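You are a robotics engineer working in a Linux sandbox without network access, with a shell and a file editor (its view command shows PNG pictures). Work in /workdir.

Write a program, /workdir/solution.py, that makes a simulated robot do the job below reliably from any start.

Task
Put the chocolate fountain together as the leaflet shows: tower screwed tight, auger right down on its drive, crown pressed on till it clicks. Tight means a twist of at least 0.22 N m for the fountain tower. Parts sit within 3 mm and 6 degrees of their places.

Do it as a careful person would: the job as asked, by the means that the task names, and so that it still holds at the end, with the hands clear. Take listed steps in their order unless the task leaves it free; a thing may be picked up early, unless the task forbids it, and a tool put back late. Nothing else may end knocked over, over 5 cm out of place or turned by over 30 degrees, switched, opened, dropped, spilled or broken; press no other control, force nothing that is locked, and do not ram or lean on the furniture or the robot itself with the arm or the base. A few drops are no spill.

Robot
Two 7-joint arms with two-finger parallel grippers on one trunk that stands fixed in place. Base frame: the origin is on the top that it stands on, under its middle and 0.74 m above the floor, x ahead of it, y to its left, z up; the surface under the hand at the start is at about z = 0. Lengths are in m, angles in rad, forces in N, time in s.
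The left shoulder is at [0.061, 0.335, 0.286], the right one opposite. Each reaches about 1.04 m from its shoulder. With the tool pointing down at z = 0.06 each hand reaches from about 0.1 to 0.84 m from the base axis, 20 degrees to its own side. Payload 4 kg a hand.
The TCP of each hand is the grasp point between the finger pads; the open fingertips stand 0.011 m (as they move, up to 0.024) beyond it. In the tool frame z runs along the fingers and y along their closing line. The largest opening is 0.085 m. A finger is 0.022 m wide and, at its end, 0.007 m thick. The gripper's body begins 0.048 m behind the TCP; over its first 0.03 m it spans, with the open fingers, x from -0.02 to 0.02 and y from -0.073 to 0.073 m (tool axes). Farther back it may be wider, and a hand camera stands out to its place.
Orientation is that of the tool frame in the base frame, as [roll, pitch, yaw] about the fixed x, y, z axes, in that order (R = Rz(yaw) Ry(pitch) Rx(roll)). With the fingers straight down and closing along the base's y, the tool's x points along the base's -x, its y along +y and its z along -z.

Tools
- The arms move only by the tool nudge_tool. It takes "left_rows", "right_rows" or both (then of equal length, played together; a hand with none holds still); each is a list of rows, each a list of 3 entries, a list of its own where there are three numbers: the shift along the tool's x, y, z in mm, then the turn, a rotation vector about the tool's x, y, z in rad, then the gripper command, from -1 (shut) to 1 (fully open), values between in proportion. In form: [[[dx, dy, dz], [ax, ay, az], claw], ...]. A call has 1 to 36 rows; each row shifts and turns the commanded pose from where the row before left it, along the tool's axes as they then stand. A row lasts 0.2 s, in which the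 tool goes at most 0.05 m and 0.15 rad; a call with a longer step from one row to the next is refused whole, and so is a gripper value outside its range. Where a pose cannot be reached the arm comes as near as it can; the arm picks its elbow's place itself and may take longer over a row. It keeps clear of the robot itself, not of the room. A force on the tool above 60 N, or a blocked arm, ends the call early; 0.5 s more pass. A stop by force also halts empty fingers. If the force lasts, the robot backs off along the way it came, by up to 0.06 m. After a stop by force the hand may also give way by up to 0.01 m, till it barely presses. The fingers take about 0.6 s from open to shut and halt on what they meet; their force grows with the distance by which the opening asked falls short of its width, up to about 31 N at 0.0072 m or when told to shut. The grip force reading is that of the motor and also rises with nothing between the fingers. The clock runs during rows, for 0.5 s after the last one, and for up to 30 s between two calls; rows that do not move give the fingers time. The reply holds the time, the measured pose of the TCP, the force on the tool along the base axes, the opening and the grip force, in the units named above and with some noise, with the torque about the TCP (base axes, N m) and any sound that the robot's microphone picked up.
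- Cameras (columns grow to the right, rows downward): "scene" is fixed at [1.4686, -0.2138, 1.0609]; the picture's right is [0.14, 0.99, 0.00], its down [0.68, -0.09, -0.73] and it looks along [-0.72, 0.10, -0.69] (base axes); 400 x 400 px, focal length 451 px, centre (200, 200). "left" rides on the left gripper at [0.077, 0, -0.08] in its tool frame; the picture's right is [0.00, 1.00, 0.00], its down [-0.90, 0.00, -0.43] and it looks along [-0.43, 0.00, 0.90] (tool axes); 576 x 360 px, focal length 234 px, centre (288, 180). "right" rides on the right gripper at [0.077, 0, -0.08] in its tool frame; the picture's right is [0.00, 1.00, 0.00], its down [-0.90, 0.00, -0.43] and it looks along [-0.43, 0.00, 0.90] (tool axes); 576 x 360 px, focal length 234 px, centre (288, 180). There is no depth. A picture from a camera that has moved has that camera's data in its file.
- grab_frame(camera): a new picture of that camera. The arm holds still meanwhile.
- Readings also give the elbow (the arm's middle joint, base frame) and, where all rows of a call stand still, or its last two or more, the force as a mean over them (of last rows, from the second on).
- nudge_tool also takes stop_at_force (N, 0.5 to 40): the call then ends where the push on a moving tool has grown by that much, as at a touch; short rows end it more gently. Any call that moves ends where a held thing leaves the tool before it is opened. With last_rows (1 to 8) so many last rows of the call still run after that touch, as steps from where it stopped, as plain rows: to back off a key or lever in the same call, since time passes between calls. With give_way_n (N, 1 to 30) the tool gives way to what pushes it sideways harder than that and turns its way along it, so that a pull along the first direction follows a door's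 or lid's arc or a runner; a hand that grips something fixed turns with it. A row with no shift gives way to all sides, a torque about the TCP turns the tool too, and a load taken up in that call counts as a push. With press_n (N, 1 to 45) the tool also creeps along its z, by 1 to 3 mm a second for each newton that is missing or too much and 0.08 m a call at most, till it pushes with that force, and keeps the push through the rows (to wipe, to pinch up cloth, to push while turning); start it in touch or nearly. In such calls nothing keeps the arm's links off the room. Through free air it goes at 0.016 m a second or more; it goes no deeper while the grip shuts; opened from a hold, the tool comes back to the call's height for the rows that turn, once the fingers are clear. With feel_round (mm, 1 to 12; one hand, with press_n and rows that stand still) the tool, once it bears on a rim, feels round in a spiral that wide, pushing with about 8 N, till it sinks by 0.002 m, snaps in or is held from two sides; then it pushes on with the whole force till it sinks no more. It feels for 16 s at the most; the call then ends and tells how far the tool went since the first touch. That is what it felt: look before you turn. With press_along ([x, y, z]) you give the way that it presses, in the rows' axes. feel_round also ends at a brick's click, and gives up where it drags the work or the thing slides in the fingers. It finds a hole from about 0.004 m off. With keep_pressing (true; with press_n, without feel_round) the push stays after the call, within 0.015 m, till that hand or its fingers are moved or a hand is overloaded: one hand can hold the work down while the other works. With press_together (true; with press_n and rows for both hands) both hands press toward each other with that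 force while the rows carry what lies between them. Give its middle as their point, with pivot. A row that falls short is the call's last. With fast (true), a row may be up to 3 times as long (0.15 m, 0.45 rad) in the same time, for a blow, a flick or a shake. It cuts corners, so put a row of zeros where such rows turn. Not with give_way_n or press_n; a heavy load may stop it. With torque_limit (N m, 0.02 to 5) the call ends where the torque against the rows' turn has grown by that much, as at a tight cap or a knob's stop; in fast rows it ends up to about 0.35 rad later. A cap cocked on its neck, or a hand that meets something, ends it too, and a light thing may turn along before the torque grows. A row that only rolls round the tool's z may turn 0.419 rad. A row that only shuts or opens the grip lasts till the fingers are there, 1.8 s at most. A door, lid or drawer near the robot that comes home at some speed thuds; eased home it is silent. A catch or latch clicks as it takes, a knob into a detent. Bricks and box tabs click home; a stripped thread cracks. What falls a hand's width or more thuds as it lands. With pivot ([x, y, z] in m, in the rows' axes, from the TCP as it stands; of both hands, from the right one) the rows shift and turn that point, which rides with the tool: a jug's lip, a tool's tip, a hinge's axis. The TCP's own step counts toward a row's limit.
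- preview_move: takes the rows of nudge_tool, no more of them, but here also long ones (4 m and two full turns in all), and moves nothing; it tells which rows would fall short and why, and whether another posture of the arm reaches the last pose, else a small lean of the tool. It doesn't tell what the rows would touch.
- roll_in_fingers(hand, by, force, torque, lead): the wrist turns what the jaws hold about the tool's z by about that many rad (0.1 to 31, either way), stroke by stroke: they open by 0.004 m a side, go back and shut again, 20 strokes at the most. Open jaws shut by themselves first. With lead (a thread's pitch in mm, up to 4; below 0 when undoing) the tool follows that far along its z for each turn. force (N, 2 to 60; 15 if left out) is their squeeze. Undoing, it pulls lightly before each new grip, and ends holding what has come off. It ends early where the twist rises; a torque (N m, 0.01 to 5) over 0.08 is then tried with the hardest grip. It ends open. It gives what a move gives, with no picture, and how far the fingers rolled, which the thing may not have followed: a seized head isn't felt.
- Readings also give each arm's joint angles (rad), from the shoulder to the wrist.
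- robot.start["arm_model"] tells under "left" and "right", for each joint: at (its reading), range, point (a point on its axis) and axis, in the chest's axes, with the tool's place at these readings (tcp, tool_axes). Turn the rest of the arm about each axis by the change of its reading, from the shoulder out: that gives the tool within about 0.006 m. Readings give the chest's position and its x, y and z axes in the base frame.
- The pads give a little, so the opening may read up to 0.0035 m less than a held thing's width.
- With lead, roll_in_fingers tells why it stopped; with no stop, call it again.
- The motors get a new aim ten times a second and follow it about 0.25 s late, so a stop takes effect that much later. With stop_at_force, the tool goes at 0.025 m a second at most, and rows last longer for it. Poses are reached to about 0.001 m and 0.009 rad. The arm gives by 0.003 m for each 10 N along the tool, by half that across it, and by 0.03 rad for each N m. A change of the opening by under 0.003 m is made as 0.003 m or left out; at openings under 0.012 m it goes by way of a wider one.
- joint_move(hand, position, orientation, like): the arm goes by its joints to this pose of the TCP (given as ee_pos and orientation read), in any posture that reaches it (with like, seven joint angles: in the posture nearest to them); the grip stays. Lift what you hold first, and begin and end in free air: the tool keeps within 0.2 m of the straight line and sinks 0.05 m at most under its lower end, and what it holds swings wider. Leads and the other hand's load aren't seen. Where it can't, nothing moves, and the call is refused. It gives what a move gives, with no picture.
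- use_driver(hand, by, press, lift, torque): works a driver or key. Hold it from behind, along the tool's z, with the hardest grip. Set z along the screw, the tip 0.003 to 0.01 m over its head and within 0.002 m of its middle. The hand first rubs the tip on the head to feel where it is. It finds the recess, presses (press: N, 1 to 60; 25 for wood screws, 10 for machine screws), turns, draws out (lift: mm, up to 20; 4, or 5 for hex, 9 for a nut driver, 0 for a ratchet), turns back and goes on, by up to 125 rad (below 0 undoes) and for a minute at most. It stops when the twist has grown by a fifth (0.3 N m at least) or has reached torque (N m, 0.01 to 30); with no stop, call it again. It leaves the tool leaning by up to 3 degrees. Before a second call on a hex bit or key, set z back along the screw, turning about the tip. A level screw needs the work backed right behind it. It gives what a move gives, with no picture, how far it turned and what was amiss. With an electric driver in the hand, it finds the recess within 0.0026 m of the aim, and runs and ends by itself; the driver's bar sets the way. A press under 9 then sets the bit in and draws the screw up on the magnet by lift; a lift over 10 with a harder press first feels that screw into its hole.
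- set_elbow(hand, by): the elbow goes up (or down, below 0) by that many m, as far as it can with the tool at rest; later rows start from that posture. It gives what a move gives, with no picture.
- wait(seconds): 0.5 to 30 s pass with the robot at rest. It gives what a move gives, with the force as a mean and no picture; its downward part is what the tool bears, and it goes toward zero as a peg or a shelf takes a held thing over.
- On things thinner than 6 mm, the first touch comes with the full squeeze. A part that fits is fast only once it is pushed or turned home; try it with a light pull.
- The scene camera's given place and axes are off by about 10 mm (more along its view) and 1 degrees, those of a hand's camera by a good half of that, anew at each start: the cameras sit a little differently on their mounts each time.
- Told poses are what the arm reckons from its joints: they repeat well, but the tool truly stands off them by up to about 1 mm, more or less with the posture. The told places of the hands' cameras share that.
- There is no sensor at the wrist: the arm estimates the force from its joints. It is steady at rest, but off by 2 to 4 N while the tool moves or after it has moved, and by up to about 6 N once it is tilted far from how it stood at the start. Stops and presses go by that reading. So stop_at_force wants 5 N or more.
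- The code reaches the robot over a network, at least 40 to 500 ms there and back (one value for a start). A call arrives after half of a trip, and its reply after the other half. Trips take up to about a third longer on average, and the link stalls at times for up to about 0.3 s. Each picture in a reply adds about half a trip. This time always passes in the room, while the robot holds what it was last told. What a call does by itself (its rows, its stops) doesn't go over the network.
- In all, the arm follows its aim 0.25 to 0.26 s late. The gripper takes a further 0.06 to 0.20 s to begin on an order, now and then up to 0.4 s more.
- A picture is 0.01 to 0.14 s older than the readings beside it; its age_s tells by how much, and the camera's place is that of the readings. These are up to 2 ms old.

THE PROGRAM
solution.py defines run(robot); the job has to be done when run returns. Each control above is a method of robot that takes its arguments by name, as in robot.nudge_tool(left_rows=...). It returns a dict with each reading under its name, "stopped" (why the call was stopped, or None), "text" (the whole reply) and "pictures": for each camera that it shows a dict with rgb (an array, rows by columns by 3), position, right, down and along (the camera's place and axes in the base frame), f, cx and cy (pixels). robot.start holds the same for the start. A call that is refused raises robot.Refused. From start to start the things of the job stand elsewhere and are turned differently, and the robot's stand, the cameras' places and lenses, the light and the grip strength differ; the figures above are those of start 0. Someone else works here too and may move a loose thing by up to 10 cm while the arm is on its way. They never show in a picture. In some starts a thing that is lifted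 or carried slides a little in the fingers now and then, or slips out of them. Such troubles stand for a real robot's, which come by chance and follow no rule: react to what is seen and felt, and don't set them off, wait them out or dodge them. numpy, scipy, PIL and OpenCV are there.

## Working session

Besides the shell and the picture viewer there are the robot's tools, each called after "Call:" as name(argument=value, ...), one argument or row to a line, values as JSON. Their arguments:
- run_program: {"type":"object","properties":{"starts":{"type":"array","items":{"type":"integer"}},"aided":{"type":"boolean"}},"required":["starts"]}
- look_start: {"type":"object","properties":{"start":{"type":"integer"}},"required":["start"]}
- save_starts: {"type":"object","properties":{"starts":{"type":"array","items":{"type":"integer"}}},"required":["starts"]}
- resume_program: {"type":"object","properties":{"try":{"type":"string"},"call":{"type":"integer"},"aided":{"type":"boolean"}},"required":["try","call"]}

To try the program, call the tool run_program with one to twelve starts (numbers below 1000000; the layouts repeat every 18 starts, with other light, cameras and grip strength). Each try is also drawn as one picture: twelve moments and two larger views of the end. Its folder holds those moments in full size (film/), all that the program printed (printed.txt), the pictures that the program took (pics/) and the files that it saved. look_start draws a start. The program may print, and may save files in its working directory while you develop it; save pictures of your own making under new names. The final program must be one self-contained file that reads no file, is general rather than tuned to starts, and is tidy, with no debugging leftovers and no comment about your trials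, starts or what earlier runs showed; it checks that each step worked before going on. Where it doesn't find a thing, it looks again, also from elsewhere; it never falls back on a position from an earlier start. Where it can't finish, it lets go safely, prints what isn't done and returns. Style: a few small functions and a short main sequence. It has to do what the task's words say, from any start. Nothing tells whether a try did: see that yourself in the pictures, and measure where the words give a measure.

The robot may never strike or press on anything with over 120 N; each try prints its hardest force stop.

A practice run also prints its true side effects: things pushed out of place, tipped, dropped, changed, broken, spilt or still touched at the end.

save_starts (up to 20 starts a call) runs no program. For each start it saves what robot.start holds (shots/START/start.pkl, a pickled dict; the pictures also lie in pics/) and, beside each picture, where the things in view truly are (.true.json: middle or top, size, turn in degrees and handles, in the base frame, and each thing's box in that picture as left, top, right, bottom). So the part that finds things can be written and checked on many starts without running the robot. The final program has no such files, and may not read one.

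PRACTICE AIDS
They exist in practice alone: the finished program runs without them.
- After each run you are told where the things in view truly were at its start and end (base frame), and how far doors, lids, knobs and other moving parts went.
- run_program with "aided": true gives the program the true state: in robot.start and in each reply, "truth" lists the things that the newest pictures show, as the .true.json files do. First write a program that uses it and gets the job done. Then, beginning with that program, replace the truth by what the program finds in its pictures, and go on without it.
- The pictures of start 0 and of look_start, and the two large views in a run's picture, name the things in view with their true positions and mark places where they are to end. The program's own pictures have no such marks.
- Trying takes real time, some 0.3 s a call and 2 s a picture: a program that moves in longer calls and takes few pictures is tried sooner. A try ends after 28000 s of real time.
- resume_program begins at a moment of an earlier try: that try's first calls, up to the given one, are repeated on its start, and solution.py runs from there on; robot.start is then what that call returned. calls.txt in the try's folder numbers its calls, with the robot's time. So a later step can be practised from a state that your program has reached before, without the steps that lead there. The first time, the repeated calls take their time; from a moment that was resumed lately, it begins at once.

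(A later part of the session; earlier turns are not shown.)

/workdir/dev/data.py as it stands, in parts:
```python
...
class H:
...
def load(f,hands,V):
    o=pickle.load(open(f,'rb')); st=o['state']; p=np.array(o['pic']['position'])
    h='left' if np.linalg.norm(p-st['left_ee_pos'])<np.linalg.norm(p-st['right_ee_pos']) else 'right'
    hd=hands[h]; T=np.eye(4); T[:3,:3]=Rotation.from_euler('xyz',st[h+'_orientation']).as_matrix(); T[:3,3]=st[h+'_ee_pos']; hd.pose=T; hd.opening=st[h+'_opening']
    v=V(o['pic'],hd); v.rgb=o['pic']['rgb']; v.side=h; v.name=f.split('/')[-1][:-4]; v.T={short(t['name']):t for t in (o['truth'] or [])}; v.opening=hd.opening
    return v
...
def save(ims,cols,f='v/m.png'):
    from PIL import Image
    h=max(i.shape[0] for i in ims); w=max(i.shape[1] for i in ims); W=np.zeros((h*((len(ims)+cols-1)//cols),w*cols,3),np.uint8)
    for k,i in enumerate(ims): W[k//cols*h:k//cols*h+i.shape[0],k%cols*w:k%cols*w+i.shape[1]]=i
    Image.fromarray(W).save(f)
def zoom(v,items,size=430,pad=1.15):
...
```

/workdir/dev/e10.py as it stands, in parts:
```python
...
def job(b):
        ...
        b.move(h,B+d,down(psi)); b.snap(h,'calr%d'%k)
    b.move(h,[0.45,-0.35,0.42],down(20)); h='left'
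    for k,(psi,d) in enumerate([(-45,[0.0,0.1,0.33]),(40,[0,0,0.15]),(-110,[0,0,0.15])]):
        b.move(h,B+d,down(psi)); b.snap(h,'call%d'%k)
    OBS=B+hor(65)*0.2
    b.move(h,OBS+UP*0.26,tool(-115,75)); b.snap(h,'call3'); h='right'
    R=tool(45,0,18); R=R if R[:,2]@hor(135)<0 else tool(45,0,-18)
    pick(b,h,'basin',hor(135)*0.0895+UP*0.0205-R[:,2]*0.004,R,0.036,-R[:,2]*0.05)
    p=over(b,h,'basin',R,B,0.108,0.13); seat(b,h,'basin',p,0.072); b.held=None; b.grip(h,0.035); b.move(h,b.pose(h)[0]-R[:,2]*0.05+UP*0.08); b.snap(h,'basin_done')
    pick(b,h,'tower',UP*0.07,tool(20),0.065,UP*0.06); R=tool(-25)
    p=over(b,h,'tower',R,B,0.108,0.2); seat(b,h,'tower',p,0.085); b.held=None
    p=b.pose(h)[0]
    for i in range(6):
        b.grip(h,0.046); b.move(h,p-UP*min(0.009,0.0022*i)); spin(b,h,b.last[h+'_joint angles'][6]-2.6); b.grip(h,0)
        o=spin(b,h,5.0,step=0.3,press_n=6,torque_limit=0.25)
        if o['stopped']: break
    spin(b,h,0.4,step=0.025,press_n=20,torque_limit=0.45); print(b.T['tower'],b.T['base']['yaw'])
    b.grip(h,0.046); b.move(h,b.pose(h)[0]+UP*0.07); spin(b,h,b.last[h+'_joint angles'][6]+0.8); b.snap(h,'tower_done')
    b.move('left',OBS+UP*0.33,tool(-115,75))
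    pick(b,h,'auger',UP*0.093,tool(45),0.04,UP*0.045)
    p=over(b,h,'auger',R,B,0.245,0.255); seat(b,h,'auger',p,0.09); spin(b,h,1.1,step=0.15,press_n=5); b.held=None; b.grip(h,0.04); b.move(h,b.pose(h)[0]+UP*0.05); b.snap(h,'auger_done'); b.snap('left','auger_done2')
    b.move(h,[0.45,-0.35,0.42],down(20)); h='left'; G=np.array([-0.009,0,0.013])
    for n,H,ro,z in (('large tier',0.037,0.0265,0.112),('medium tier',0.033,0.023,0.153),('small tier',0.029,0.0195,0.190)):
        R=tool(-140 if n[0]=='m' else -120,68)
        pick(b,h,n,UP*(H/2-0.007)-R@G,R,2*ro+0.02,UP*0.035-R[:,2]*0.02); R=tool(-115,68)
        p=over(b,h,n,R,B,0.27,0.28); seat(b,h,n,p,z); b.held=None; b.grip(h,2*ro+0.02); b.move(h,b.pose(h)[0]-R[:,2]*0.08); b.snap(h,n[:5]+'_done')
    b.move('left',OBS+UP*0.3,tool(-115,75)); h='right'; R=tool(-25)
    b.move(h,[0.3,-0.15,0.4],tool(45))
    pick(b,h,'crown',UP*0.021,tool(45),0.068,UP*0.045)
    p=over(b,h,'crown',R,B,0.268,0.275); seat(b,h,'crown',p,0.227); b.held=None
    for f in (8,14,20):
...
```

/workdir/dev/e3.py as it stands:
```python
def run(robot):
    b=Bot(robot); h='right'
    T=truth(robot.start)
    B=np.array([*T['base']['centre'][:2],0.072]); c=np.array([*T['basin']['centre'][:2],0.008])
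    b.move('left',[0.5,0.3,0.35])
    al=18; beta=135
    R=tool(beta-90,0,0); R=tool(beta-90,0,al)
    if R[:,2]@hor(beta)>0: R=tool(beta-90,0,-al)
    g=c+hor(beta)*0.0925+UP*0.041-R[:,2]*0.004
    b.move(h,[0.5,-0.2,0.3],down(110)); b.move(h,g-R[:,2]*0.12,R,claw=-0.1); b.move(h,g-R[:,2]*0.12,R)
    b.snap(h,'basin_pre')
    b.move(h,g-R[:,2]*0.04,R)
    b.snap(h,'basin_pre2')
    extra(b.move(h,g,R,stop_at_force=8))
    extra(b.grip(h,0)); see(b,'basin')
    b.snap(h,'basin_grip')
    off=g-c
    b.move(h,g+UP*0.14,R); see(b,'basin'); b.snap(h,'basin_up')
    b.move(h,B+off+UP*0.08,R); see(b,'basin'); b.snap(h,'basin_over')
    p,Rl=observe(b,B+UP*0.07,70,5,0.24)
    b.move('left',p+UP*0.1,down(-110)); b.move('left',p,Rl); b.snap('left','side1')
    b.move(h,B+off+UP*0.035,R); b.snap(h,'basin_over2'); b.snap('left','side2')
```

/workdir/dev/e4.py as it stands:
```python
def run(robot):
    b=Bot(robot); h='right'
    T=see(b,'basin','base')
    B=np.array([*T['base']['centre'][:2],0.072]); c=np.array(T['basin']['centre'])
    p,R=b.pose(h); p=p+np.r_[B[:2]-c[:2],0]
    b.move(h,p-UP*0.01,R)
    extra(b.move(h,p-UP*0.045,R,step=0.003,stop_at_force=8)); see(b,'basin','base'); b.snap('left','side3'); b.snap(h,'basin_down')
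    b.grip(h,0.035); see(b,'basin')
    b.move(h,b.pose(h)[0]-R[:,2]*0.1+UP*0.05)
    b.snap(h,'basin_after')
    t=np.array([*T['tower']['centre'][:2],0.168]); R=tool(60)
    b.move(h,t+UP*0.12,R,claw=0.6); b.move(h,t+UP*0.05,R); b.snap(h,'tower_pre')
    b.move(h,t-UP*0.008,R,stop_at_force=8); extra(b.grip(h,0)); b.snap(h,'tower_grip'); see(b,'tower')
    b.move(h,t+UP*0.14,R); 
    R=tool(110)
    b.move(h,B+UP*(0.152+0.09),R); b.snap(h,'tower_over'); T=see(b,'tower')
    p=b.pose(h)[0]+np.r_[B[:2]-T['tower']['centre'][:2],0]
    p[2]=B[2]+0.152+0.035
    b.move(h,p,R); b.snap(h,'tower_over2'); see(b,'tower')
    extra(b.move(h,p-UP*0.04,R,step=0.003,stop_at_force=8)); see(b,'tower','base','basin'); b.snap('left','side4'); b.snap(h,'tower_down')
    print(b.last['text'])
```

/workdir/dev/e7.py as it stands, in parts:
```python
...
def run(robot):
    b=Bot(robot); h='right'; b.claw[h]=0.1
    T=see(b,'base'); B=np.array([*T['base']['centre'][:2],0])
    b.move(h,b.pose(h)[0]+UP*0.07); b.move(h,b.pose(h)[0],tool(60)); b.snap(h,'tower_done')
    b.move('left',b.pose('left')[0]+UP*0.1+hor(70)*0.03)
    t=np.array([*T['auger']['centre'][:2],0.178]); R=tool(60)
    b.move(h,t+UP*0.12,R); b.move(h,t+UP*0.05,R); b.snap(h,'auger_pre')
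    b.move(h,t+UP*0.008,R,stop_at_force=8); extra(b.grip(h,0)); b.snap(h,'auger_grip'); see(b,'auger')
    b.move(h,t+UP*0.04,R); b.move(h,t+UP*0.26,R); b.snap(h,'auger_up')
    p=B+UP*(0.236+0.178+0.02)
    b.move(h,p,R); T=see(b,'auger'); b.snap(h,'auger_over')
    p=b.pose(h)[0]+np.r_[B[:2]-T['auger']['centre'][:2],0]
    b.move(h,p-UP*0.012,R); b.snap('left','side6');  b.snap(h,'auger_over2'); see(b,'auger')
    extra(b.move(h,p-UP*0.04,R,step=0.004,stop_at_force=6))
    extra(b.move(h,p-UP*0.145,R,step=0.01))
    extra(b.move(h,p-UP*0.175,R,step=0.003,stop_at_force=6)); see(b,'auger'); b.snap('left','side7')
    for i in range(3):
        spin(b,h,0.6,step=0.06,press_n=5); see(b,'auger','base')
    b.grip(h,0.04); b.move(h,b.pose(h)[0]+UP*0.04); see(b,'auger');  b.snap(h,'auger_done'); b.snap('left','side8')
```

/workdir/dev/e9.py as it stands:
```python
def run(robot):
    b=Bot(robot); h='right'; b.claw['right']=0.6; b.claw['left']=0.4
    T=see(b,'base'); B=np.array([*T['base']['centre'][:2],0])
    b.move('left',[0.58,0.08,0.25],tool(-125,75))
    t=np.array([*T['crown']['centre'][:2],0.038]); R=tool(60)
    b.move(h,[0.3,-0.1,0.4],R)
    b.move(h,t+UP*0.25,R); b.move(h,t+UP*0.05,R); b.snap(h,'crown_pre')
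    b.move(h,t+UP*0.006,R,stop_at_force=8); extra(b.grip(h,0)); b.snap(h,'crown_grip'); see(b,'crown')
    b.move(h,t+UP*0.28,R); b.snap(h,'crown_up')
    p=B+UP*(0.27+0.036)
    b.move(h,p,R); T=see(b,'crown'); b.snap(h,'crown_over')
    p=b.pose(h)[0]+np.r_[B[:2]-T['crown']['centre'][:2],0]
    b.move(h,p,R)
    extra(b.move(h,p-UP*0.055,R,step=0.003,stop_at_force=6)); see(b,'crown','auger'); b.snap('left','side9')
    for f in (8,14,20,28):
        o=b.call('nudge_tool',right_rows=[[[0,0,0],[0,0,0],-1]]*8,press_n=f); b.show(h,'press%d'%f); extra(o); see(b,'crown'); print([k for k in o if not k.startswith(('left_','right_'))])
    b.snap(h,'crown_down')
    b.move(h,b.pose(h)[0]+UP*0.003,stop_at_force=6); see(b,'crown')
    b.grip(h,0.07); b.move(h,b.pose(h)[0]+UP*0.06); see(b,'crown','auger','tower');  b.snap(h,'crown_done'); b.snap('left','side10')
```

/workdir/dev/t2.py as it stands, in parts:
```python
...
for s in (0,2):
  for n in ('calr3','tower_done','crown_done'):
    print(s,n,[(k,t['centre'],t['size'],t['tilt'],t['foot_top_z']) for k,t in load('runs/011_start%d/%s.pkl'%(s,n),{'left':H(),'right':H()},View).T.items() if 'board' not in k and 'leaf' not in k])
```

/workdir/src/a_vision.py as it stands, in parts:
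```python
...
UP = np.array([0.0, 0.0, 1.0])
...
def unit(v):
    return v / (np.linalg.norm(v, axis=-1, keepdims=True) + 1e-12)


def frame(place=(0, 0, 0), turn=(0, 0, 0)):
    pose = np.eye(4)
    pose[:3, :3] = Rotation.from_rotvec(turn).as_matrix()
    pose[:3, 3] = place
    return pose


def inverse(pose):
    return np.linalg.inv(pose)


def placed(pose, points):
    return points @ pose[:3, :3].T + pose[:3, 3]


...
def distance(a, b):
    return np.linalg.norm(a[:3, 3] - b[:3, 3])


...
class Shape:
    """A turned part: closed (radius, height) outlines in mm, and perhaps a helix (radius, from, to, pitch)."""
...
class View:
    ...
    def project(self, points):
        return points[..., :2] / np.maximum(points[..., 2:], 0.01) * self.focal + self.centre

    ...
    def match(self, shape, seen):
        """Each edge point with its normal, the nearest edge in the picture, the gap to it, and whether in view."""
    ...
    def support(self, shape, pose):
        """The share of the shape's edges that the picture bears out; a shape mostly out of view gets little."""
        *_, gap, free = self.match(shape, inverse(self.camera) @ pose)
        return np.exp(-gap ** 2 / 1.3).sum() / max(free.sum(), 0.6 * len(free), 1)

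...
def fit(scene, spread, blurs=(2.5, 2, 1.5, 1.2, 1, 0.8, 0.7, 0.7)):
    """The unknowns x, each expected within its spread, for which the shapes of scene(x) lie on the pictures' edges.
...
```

```bash
cd /workdir; cat > dev/dims2.py <<'EOF'
import sys; sys.path.insert(0,'dev')
from data import *
from a_vision import *
import json,os
D=dict(b_r0=75,b_z0=0,b_r3=75,b_z3=8,b_r1=66,b_z1=68,b_r2=64,b_z2=71,b_rp=58.2,b_rb=11.7,b_zb=88,
 s_R=92,s_Ri=88.5,s_H=40.5,s_Hi=40.5,s_rw=28.5,s_zw=4,s_zf=2,s_rh=12.6,s_r1=84,s_z1=20,s_r2=58,s_r3=75,s_z3=7,
 t_r1=26.3,t_z1=58,t_r2=22.9,t_z2=96,t_r3=19.5,t_z3=128,t_r4=16,t_ri=12.2,
 c_R=23,c_Ri=21.7,c_r=19,c_r1=18,c_z=13,c_z2=24,c_R2=22.5,c_ro=8.5,c_ri=6.3,c_zh=14,
 L_R=63,L_ro=26.5,L_ri=23.4,L_z=24,L_ra=59,L_za=10,L_rb=47,L_zb=19,M_R=50,M_ro=23,M_ri=20,M_z=20,M_ra=47,M_za=8,M_rb=38,M_zb=16,S_R=38,S_ro=19.5,S_ri=16.5,S_z=16,S_ra=36,S_za=6,S_rb=30,S_zb=12.5)
if os.path.exists('dev/dims.json'): D.update(json.load(open('dev/dims.json')))
def shapes(d):
    globals().update(d)
    def tier(k,H):
        R,ro,ri,z,ra,za,rb,zb=[d[k+'_'+n] for n in 'R ro ri z ra za rb zb'.split()]
        return Shape([(R,0),(ra,za),(rb,zb),(ro,z),(ro,H),(ri,H),(ri,z-3),(R-3,0)])
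    return {'base':Shape([(0,0),(b_r0,0),(b_r3,b_z3),(b_r1,b_z1),(b_r2,b_z2),(b_rp,b_z2),(b_rp,72),(b_rb,72),(b_rb,b_zb),(0,b_zb)]),
     'basin':Shape([(s_rh,0),(s_r2,0),(s_r3,s_z3),(s_r1,s_z1),(s_R,s_H),(s_Ri,s_Hi),(s_r1-2.5,s_z1+1),(s_r3-2,s_z3+1.5),(s_r2,s_zf),(s_rw,s_zf),(s_rw,s_zw),(s_rh,s_zw)]),
     'tower':Shape([(t_ri,0),(t_r1,0),(t_r1,t_z1),(t_r2,t_z1),(t_r2,t_z2),(t_r3,t_z2),(t_r3,t_z3),(t_r4,t_z3),(t_r4,160),(t_ri,160)]),
     'crown':Shape([(c_r-2,0),(c_r,0),(c_r1,c_z),(c_R2,c_z2),(c_R,30),(c_Ri,30),(c_R2-1.3,c_z2),(c_r1-2,c_z)],[(c_ri,c_zh-3),(c_ro,c_zh-3),(c_ro,c_zh),(c_ri,c_zh)]),
     'large tier':tier('L',37),'medium tier':tier('M',33),'small tier':tier('S',29)}
if __name__=='__main__':
  keys=list(D); d0=np.array([D[k] for k in keys],float); S=shapes(D)
  dS={n:np.array([(shapes({**D,k:D[k]+1})[n].corners-S[n].corners) for k in keys]) for n in S}
  hands={}; obs=[]; places={}
  use={'cal':list(S),'basin_pre':['basin'],'basin_done':['basin'],'basin_obs':['base'],'tower_pre':['tower','crown','small tier'],'tower_grip':['crown','small tier'],'tower_done':['tower','basin'],'tower_obs':['basin','crown'],'auger_pre':['crown','small tier'],'auger_done2':['tower','basin'],'large_pre':['large tier','crown','small tier'],'large_done':['large tier'],'mediu_pre':['medium tier','crown','small tier'],'mediu_done':['medium tier'],'small_pre':['small tier','crown'],'small_done':['small tier'],'crown_pre':['crown'],'crown_done':['crown']}
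  for s in (0,1,2,10):
    hands[s]={'left':H(),'right':H()}
    for f in sorted(glob.glob('runs/011_start%d/*.pkl'%s)):
        nm=f.split('/')[-1]; want=[u for k,us in use.items() if nm.startswith(k) for u in us]
        if not want: continue
        v=load(f,hands[s],View); v.answer=None; v.run=s
        for n in set(want):
            t=v.T.get(n)
            if t is None or t['tilt']>0: continue
            c=(*t['centre'][:2],t['foot_top_z'][0])
            if np.linalg.norm(v.told[:3,3]-t['centre'])>(0.45 if n in('base','basin') else 0.33): continue
            obs.append((v,n,places.setdefault((s,n,c),len(places)),np.array(c)))
  hs=[h for s in hands for h in hands[s].values()]; M0=len(keys); P0=M0+6*len(hs)
  sig=np.r_[[3.]*M0,([.005,.005,.008]+[.01]*3)*len(hs),[.0006,.0006,.0004]*len(places)]; x=np.zeros(len(sig))
  if os.path.exists('dev/mounts.pkl'):
      mm=pickle.load(open('dev/mounts.pkl','rb')); x[M0:P0]=np.concatenate([mm[s][h] for s in hands for h in hands[s]]); blurs=[2,1.5,1.2,1,1,1]+[.7]*8
  else: blurs=[10,10,10,8,8,6,6,5,4,4,3,3,2,2,2,1.5,1.5,1,1,1,.7,.7,.7,.7]
  for blur in blurs:
    for i,h in enumerate(hs): h.mount=frame(x[M0+6*i:M0+6*i+3],x[M0+6*i+3:M0+6*i+6])
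    S=shapes(dict(zip(keys,d0+x[:M0]))); A=np.eye(len(x)); b=-x/sig
    if blur>2: A[:M0,:M0]*=1e6
    for v,n,k,c in obs:
        if blur>3 and n not in('base',): continue
        sh=S[n]; pose=frame(c+x[P0+3*k:P0+3*k+3]); seen=inverse(v.camera)@pose
        P,N,F,gap,free=v.match(sh,seen); P,N,F,gap=P[free],N[free],F[free],gap[free]
        if len(P)<10: continue
        e=lambda T,Q=P:((v.project(placed(T,Q))-F)*N).sum(1); e0=e(seen)
        rz=np.c_[np.hypot(P[:,0],P[:,1]),P[:,2]]; u=np.clip(((rz[:,None]-sh.corners)*sh.sides).sum(2)/(sh.sides**2).sum(1),0,1); dd=np.linalg.norm(rz[:,None]-sh.corners-u[...,None]*sh.sides,axis=2); j=dd.argmin(1); u=u[np.arange(len(j)),j]
        nxt=np.concatenate([np.roll(np.arange(len(l)),-1)+sum(map(len,sh.loops[:i])) for i,l in enumerate(sh.loops)])
        drz=dS[n][:,j]*(1-u)[:,None]+dS[n][:,nxt[j]]*u[:,None]
        er=(e(seen,P+1e-5*unit(P*[1,1,0]))-e0)/1e-5; ez=(e(seen,P+1e-5*UP)-e0)/1e-5
        hi=M0+6*hs.index(v.hand)
        J=np.vstack([drz[...,0]*er+drz[...,1]*ez]+[(e(inverse(frame(d[:3],d[3:]))@seen)-e0)/1e-5 for d in np.eye(6)*1e-5]+[(e(seen@frame(d))-e0)/1e-5 for d in np.eye(3)*1e-5])
        idx=np.r_[:M0,hi:hi+6,P0+3*k:P0+3*k+3]; J=J*sig[idx,None]; W=J/(1+(gap/blur)**2/2)**3*0.3
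        A[np.ix_(idx,idx)]+=W@J.T; b[idx]-=W@e0
    x+=np.linalg.solve(A,b)*sig
  print(np.round(x[M0:P0].reshape(-1,6)*1000,1)); print(np.round(x[P0:].reshape(-1,3).std(0)*1000,2))
  D={k:round(float(a),1) for k,a in zip(keys,d0+x[:M0])}; print(D); json.dump(D,open('dev/dims.json','w'))
  pickle.dump({s:{h:x[M0+6*hs.index(hands[s][h]):][:6] for h in hands[s]} for s in hands},open('dev/mounts.pkl','wb'))
  for n in S:
    L=[(v,frame(c+x[P0+3*k:P0+3*k+3])) for v,m,k,c in obs if m==n]; sc=[v.support(S[n],p) for v,p in L]; print(n,len(L),np.round(np.percentile(sc,[10,50,90]),2))
    L=sorted([l for l,s in zip(L,sc) if s>0.15],key=lambda l:distance(l[0].camera,l[1])); L=L[::max(1,len(L)//10)][:8]
    save([zoom(v,[(S[n],p)]) for v,p in L],4,'v/d_%s.png'%n[:5])
EOF
rm -f dev/mounts.pkl dev/dims.json; time python dev/dims2.py
```

```text
[[ -5.3   1.1  -2.4  -2.4  11.6  15.7]
 [  5.6   0.8   0.2   3.   -5.8  15.1]
 [  0.    0.9  14.4   4.6  -8.5  -4.4]
 [  3.6  -3.   -6.6   1.4   0.7  -4. ]
 [ -0.1  -0.4   7.2  10.9   9.5   6.8]
 [ -4.1  -4.4  -1.3  -2.9   3.9 -11.7]
 [  2.7  -1.4  -4.   -7.5   0.8  -6.9]
 [  2.    1.3   6.  -10.3  -6.5  -6.9]]
[0.34 0.47 0.18]
{'b_r0': 70.6, 'b_z0': 0.0, 'b_r3': 75.6, 'b_z3': 12.6, 'b_r1': 65.9, 'b_z1': 69.3, 'b_r2': 64.8, 'b_z2': 71.7, 'b_rp': 58.3, 'b_rb': 11.6, 'b_zb': 87.9, 's_R': 91.8, 's_Ri': 91.8, 's_H': 40.9, 's_Hi': 40.9, 's_rw': 27.8, 's_zw': 4.2, 's_zf': 4.2, 's_rh': 12.7, 's_r1': 81.7, 's_z1': 20.7, 's_r2': 58.0, 's_r3': 75.2, 's_z3': 7.6, 't_r1': 26.1, 't_z1': 57.6, 't_r2': 22.7, 't_z2': 95.5, 't_r3': 19.3, 't_z3': 127.9, 't_r4': 15.7, 't_ri': 12.3, 'c_R': 22.0, 'c_Ri': 22.0, 'c_r': 19.4, 'c_r1': 17.7, 'c_z': 9.8, 'c_z2': 16.0, 'c_R2': 20.6, 'c_ro': 9.6, 'c_ri': 6.4, 'c_zh': 13.6, 'L_R': 64.8, 'L_ro': 26.7, 'L_ri': 23.2, 'L_z':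 24.2, 'L_ra': 57.9, 'L_za': 10.0, 'L_rb': 46.9, 'L_zb': 18.8, 'M_R': 51.4, 'M_ro': 23.0, 'M_ri': 20.0, 'M_z': 18.5, 'M_ra': 46.6, 'M_za': 8.2, 'M_rb': 38.0, 'M_zb': 16.0, 'S_R': 39.2, 'S_ro': 19.7, 'S_ri': 16.3, 'S_z': 16.6, 'S_ra': 36.3, 'S_za': 5.7, 'S_rb': 29.7, 'S_zb': 12.1}
base 30 [0.32 0.78 0.88]
basin 32 [0.   0.45 0.59]
tower 12 [0.   0.61 0.7 ]
crown 38 [0.   0.69 0.76]
large tier 11 [0.   0.49 0.86]
medium tier 4 [0.54 0.56 0.58]
small tier 29 [0.32 0.6  0.84]
real	0m27.102s
user	0m31.201s
sys	0m1.118s
```

```bash
cd /workdir; python -c "
from PIL import Image
a=[Image.open('v/d_%s.png'%n) for n in ('basin','crown')]
W=Image.new('RGB',(1720,1720)); W.paste(a[0],(0,0)); W.paste(a[1],(0,860)); W.save('v/m.png')"
```

```text
(no output)
```

View /workdir/v/m.png

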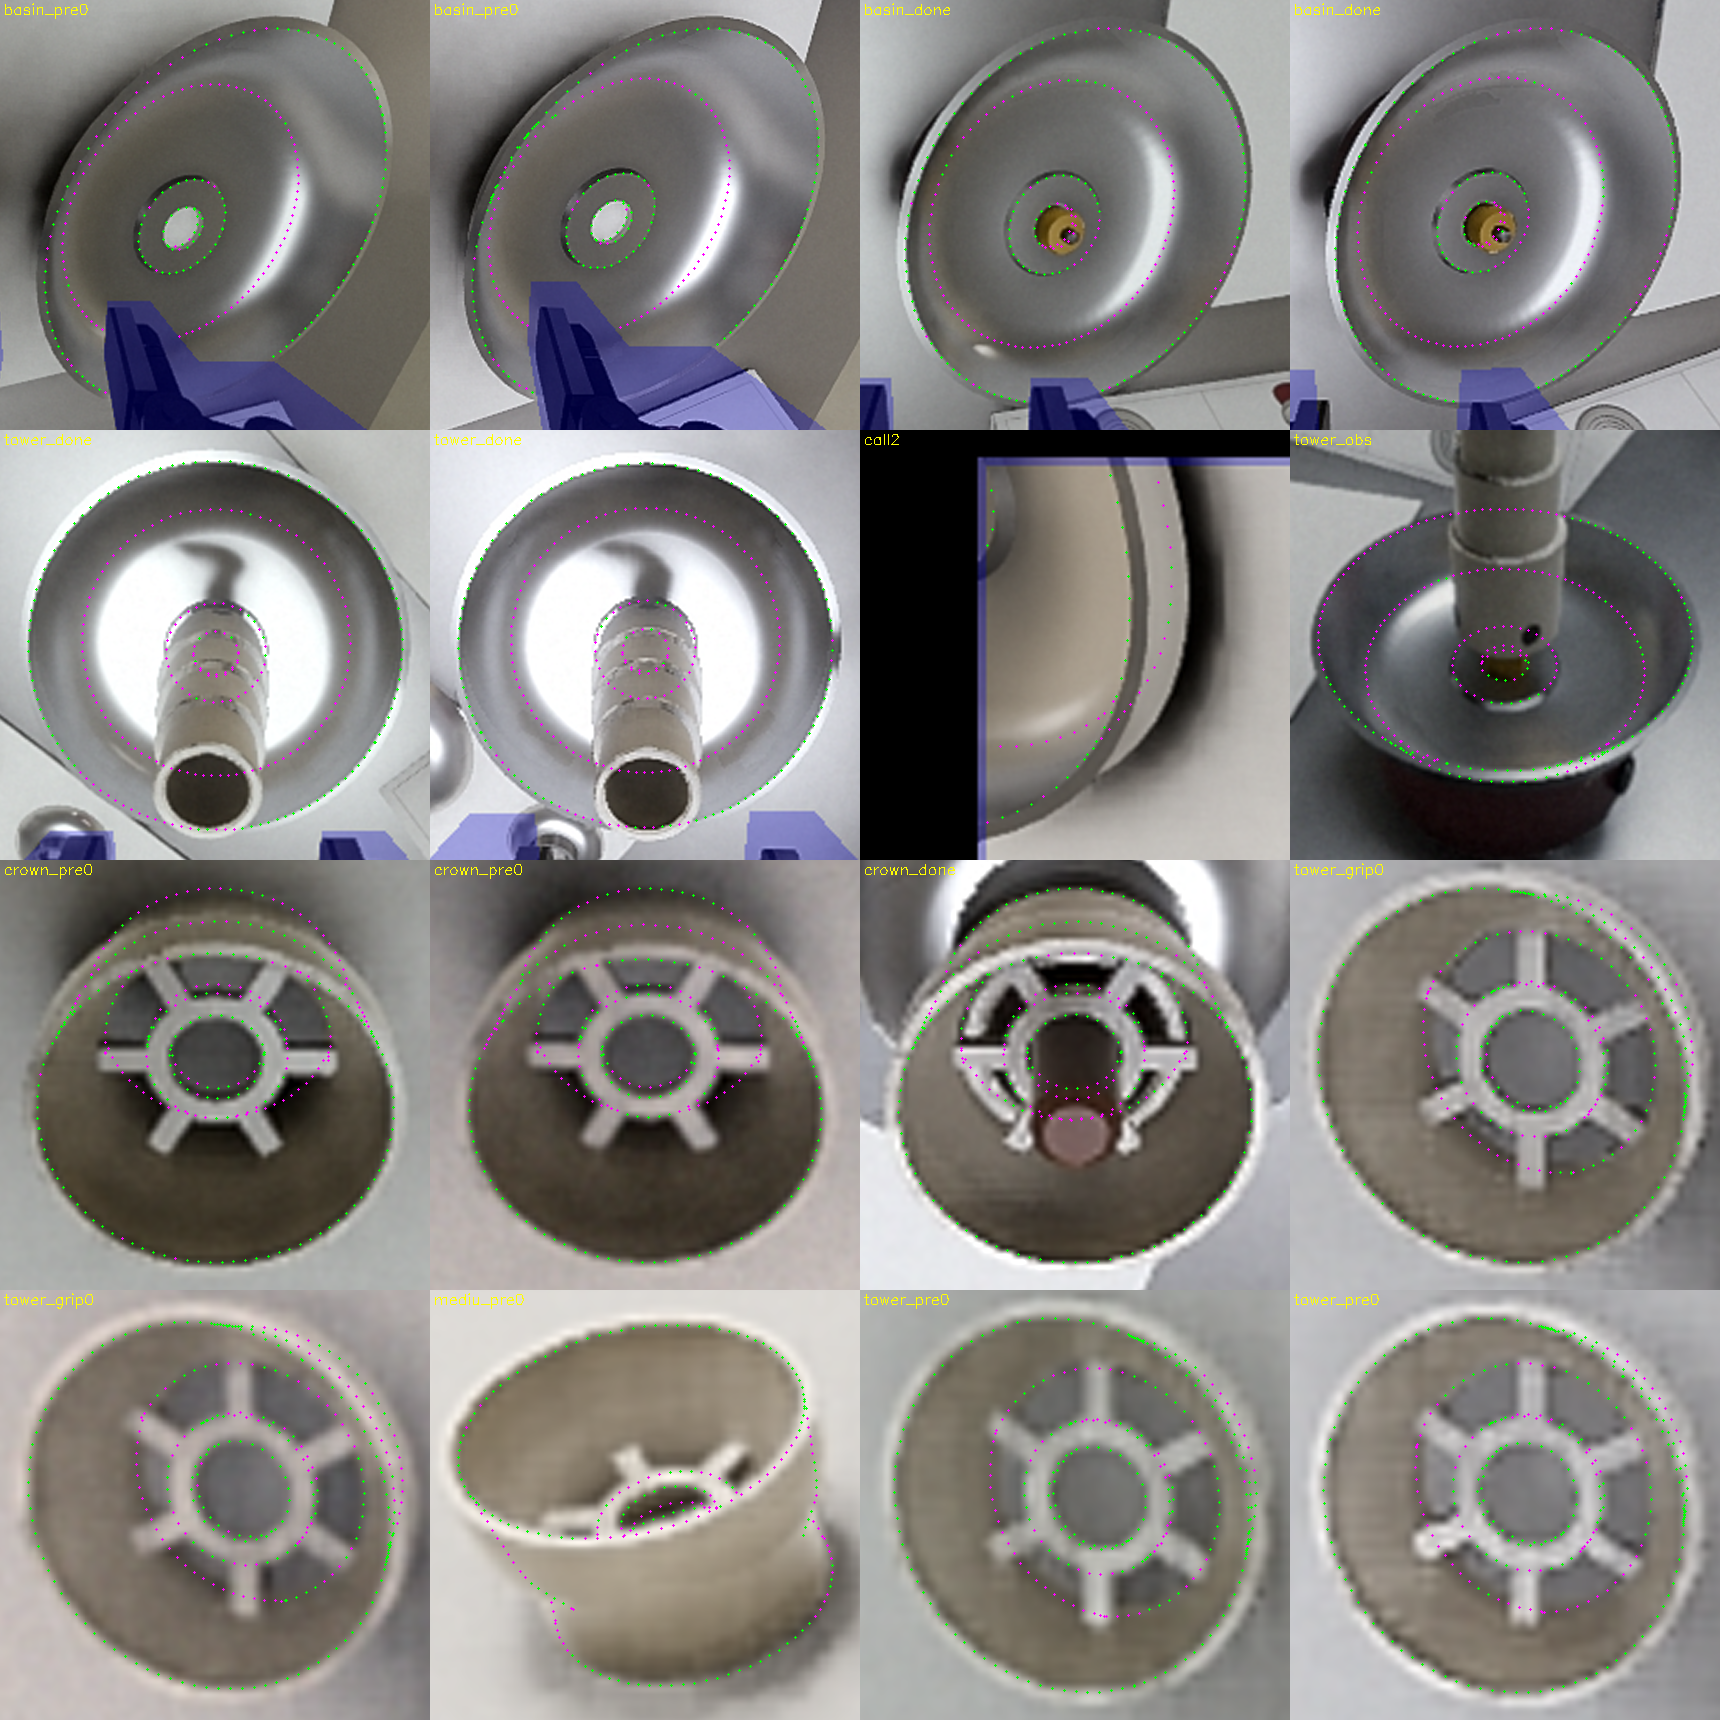

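```bash
cd /workdir; python - <<'EOF'
import json
D=json.load(open('dev/dims.json'))
D.update(s_R=97,s_Ri=91.8,s_H=41,s_zf=1.5,s_rw=27.8,s_zw=4.2,s_r1=86,s_z1=22,s_r2=58,s_r3=78,s_z3=9,s_r4=69,s_z4=2.5,c_R=23.7,c_Ri=22,c_r=18.7,c_r1=18.7,c_z=12,c_z2=23,c_R2=22.8,b_r0=75,b_r3=75,b_z3=8)
json.dump(D,open('dev/dims.json','w'))
s=open('dev/dims2.py').read()
s=s.replace("[(s_rh,0),(s_r2,0),(s_r3,s_z3),(s_r1,s_z1),(s_R,s_H),(s_Ri,s_Hi),(s_r1-2.5,s_z1+1),(s_r3-2,s_z3+1.5),(s_r2,s_zf),(s_rw,s_zf),(s_rw,s_zw),(s_rh,s_zw)]",
"[(s_rh,0),(s_r2,0),(s_r4,s_z4),(s_r3,s_z3),(s_r1,s_z1),(s_Ri+1,s_H-2),(s_R,s_H),(s_Ri,s_H),(s_r1-1.5,s_z1+.5),(s_r3-1,s_z3+1),(s_r4-.5,s_z4+1.5),(s_r2,s_zf),(s_rw,s_zf),(s_rw,s_zw),(s_rh,s_zw)]")
open('dev/dims2.py','w').write(s)
EOF
sed -i 's/blurs=\[2,1.5,1.2,1,1,1\]/blurs=[1.2,1,1,1]/' dev/dims2.py; python dev/dims2.py | tail -9; python -c "
from PIL import Image
a=[Image.open('v/d_%s.png'%n) for n in ('basin','crown','base','tower','large','small')]
W=Image.new('RGB',(1720,430*5))
W.paste(a[0].crop((0,0,1720,430)),(0,0)); W.paste(a[1].crop((0,0,860,430)),(0,430)); W.paste(a[1].crop((0,430,860,860)),(860,430)); W.paste(a[2].crop((0,0,1720,430)),(0,860)); W.paste(a[3].crop((0,0,1720,430)),(0,1290));  W.paste(a[4].crop((0,0,1720,430)),(0,1720)); W.save('v/m.png')"
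```

```text
[0.31 0.46 0.14]
{'b_r0': 70.5, 'b_z0': 0.0, 'b_r3': 75.6, 'b_z3': 12.5, 'b_r1': 65.9, 'b_z1': 69.5, 'b_r2': 64.9, 'b_z2': 71.7, 'b_rp': 58.3, 'b_rb': 11.6, 'b_zb': 88.0, 's_R': 96.0, 's_Ri': 91.9, 's_H': 40.8, 's_Hi': 40.9, 's_rw': 27.9, 's_zw': 4.0, 's_zf': 4.0, 's_rh': 12.8, 's_r1': 84.9, 's_z1': 22.7, 's_r2': 58.0, 's_r3': 75.5, 's_z3': 8.0, 't_r1': 26.2, 't_z1': 57.2, 't_r2': 22.7, 't_z2': 95.5, 't_r3': 19.3, 't_z3': 127.9, 't_r4': 15.7, 't_ri': 12.3, 'c_R': 24.4, 'c_Ri': 22.1, 'c_r': 19.5, 'c_r1': 17.7, 'c_z': 9.6, 'c_z2': 24.4, 'c_R2': 24.2, 'c_ro': 9.6, 'c_ri': 6.5, 'c_zh': 13.7, 'L_R': 64.8, 'L_ro': 26.7, 'L_ri': 23.2, 'L_z': 24.2, 'L_ra': 57.8, 'L_za': 10.2, 'L_rb': 46.9, 'L_zb': 18.7, 'M_R': 51.4, 'M_ro': 23.0, 'M_ri': 20.0, 'M_z': 18.4, 'M_ra': 46.4, 'M_za': 8.6, 'M_rb': 38.0, 'M_zb': 16.0, 'S_R': 39.3, 'S_ro': 19.7, 'S_ri': 16.3, 'S_z': 16.6, 'S_ra': 36.3, 'S_za': 5.8, 'S_rb': 29.7, 'S_zb': 12.1, 's_r4': 69.1, 's_z4': 2.7}
base 30 [0.32 0.78 0.88]
basin 32 [0.   0.54 0.77]
tower 12 [0.   0.62 0.69]
crown 38 [0.   0.59 0.69]
large tier 11 [0.   0.49 0.86]
medium tier 4 [0.54 0.55 0.57]
small tier 29 [0.32 0.6  0.84]
```

View /workdir/v/m.png

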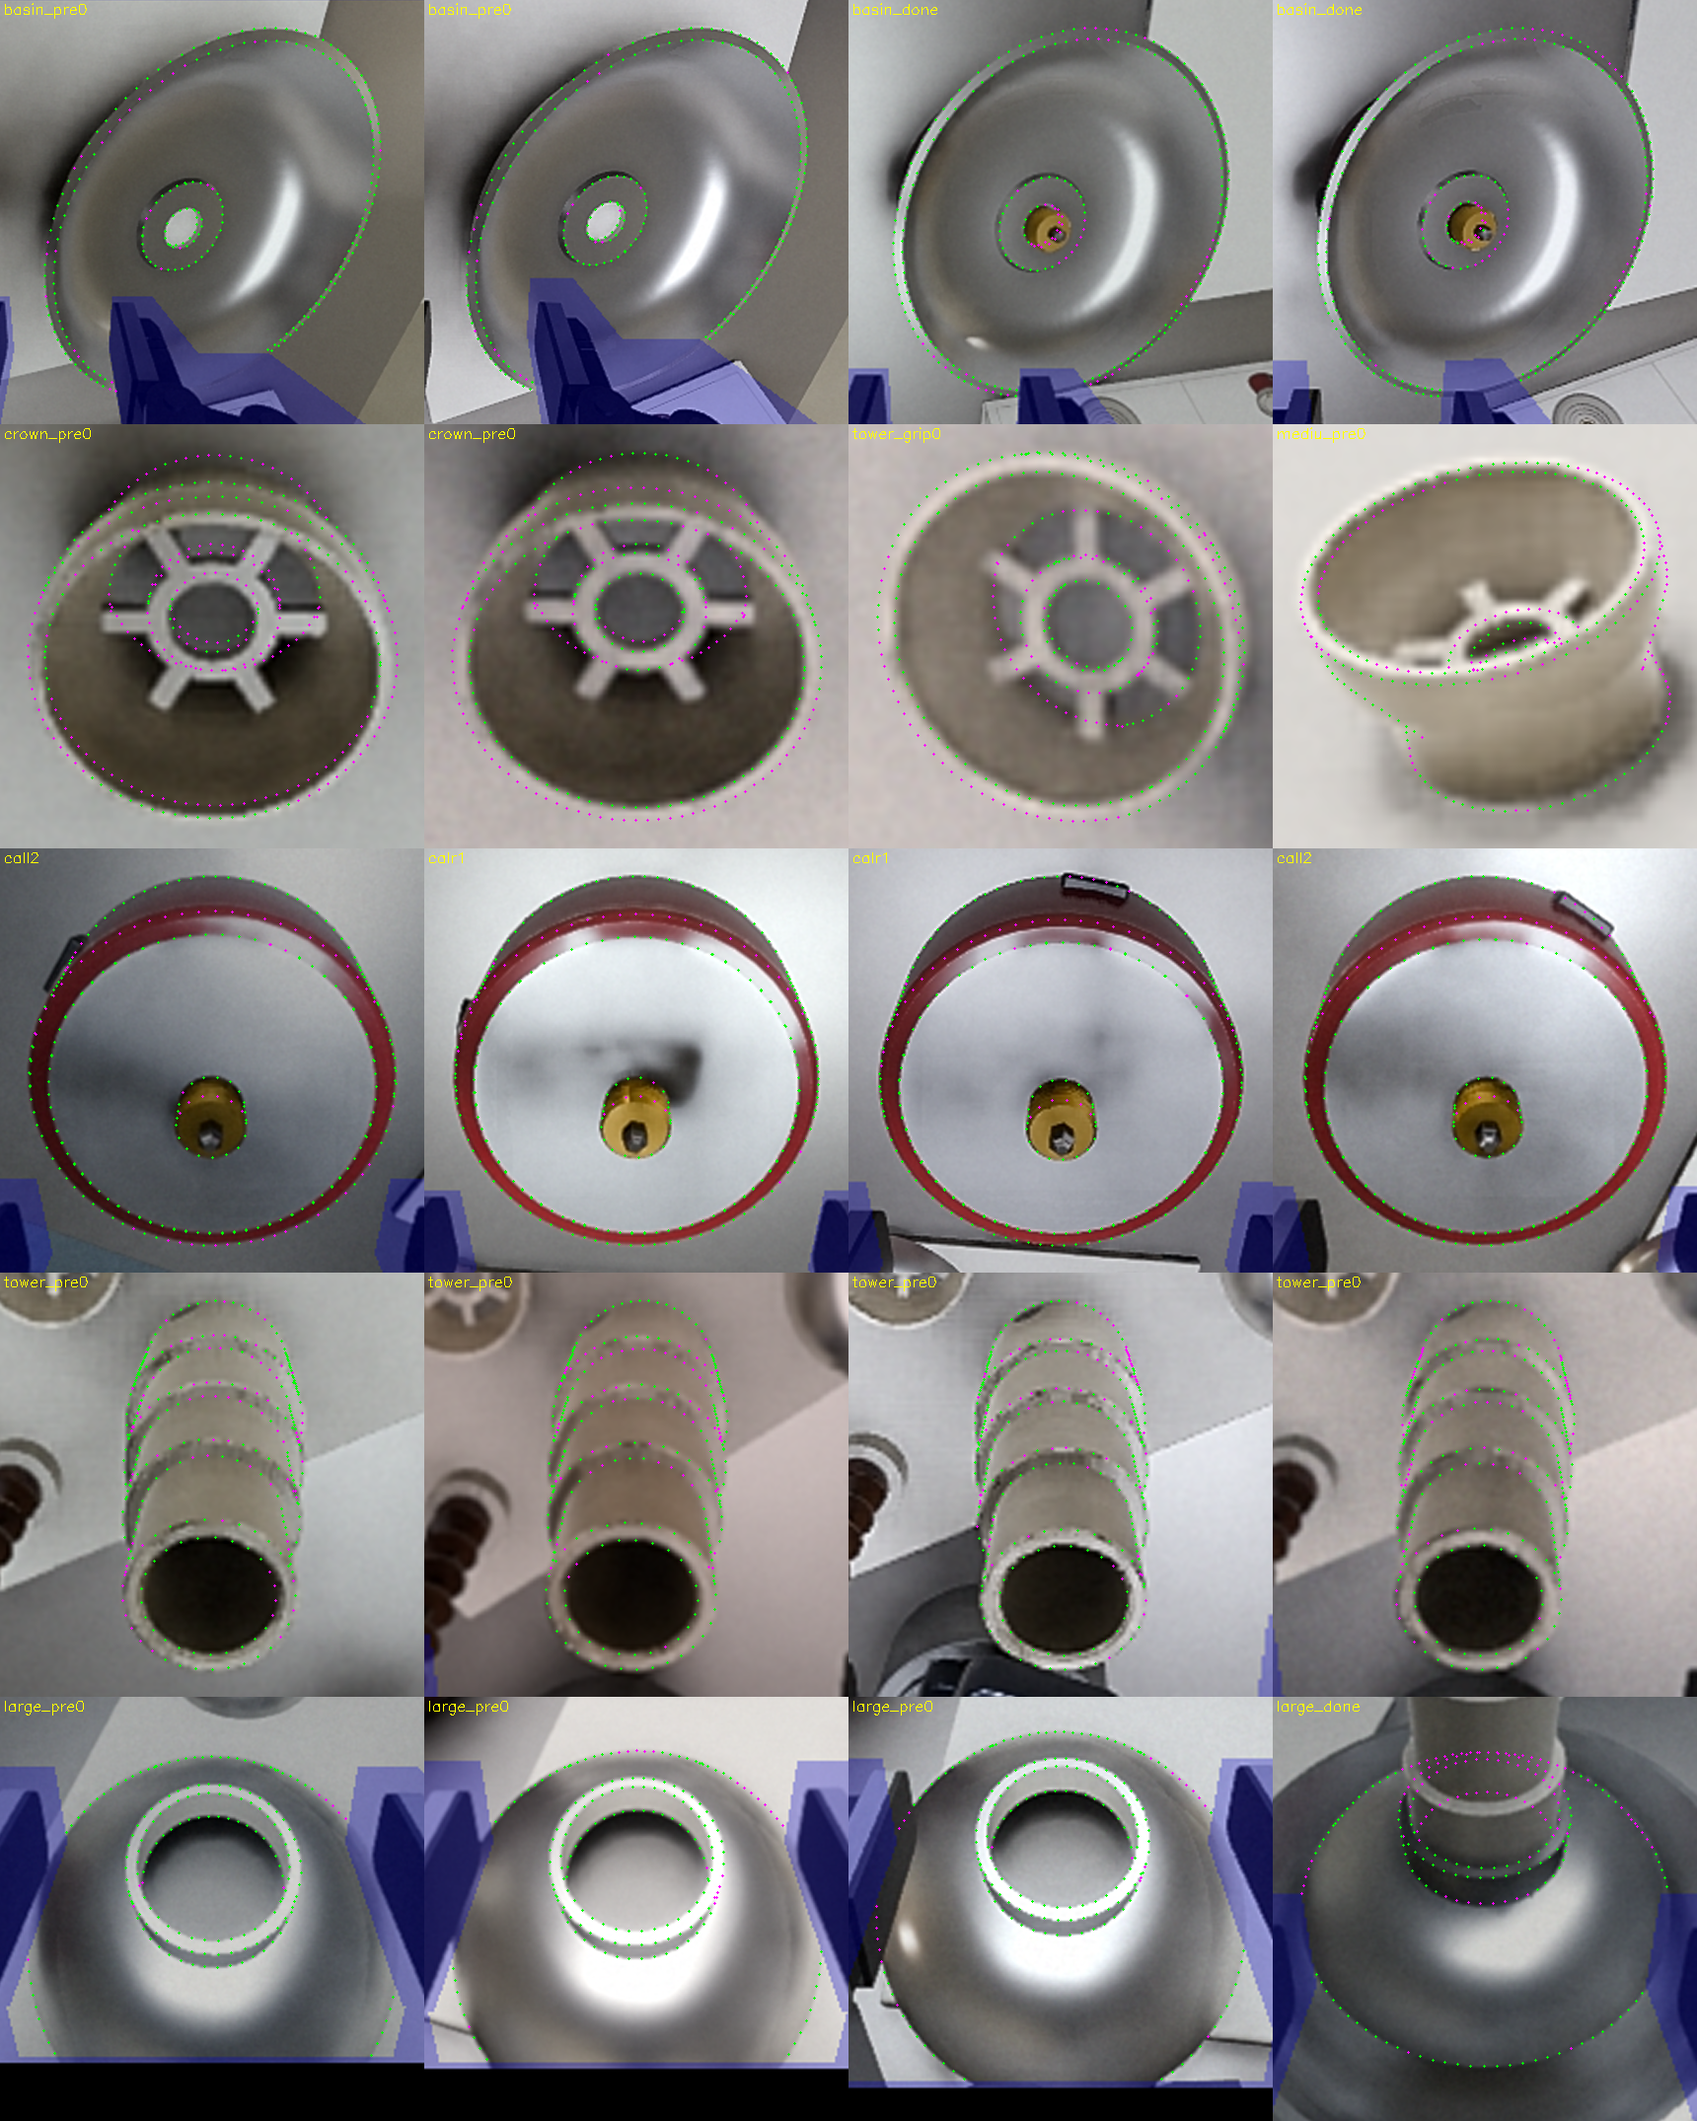

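```bash
cd /workdir; cat > dev/t3.py <<'EOF'
import sys; sys.path.insert(0,'dev')
from data import *
from a_vision import *
mm=pickle.load(open('dev/mounts.pkl','rb'))
L=[]
for s in (0,1,2,10):
    hands={'left':H(),'right':H()}
    for h in hands: hands[h].mount=frame(mm[s][h][:3],mm[s][h][3:])
    for n in ('tower_pre0','tower_grip0','auger_obs','auger_pre0','auger_over'):
        v=load('runs/011_start%d/%s.pkl'%(s,n),hands,View); t=v.T['auger']; L.append((v,np.r_[t['centre'][:2],t['foot_top_z'][0]]))
def aug(p,lo=14,hi=140,r=10.5): return Shape([(0,0),(8,0),(8,14),(4,14),(4,148),(6,148),(6,168.5),(4.6,170),(0,170)],helix=(r,lo,hi,p))
def best(sh,v,c):
    sc=[(v.support(sh,frame(c,[0,0,a])),a) for a in np.arange(24)*np.pi/12]; return max(sc)
for p in (-18,16,17,17.5,18,18.5,19,20):
    sh=aug(p); print(p,np.round(np.mean([best(sh,v,c)[0] for v,c in L if 'obs' in v.name or 'tower' in v.name]),3))
sh=aug(18); ims=[]
for v,c in L[:4]+L[10:15]+L[16:19]:
    p0=frame(c,[0,0,best(sh,v,c)[1]]); x=fit(lambda x:[(v,sh,inverse(v.camera)@p0@frame(x[:3],x[3:]))],np.array([.001,.001,.0005,.01,.01,.2])); p=p0@frame(x[:3],x[3:])
    print(v.name,np.round(x*1000,1),round(v.support(sh,p),2)); ims.append(zoom(v,[(sh,p)]))
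save(ims,4)
EOF
python dev/t3.py
```

```text
-18 0.264
16 0.27
17 0.318
17.5 0.334
18 0.344
18.5 0.335
19 0.309
20 0.276
tower_pre0 [ -0.   -0.9   0.    3.2  -0.8 -12.1] 0.4
tower_grip0 [ -0.1  -0.3   0.    2.5   1.1 -39.2] 0.2
auger_obs [ 0.3  0.  -0.1  1.6 -2.5 29.9] 0.38
auger_pre0 [ -0.6   0.5  -0.1   1.1   2.9 -71.6] 0.51
tower_pre0 [ -0.1  -0.1  -0.    0.7  -0.3 -15.5] 0.41
tower_grip0 [-0.5 -0.1 -0.1  0.7 -5.5 52.1] 0.43
auger_obs [ -0.2  -0.6  -0.   -0.8  -1.5 -65.8] 0.39
auger_pre0 [ -0.2  -0.2  -0.1  -3.8  -1.5 -76.6] 0.55
auger_over [-0.   0.4  0.1  2.1 -3.2 48.7] 0.48
tower_grip0 [ -0.2  -0.6  -0.   -2.8   0.7 -16.4] 0.33
auger_obs [ -0.1  -0.4  -0.2   2.1  -1.3 -12.7] 0.37
auger_pre0 [ 0.4 -0.5 -0.2 -4.7  0.4 26.6] 0.58
```

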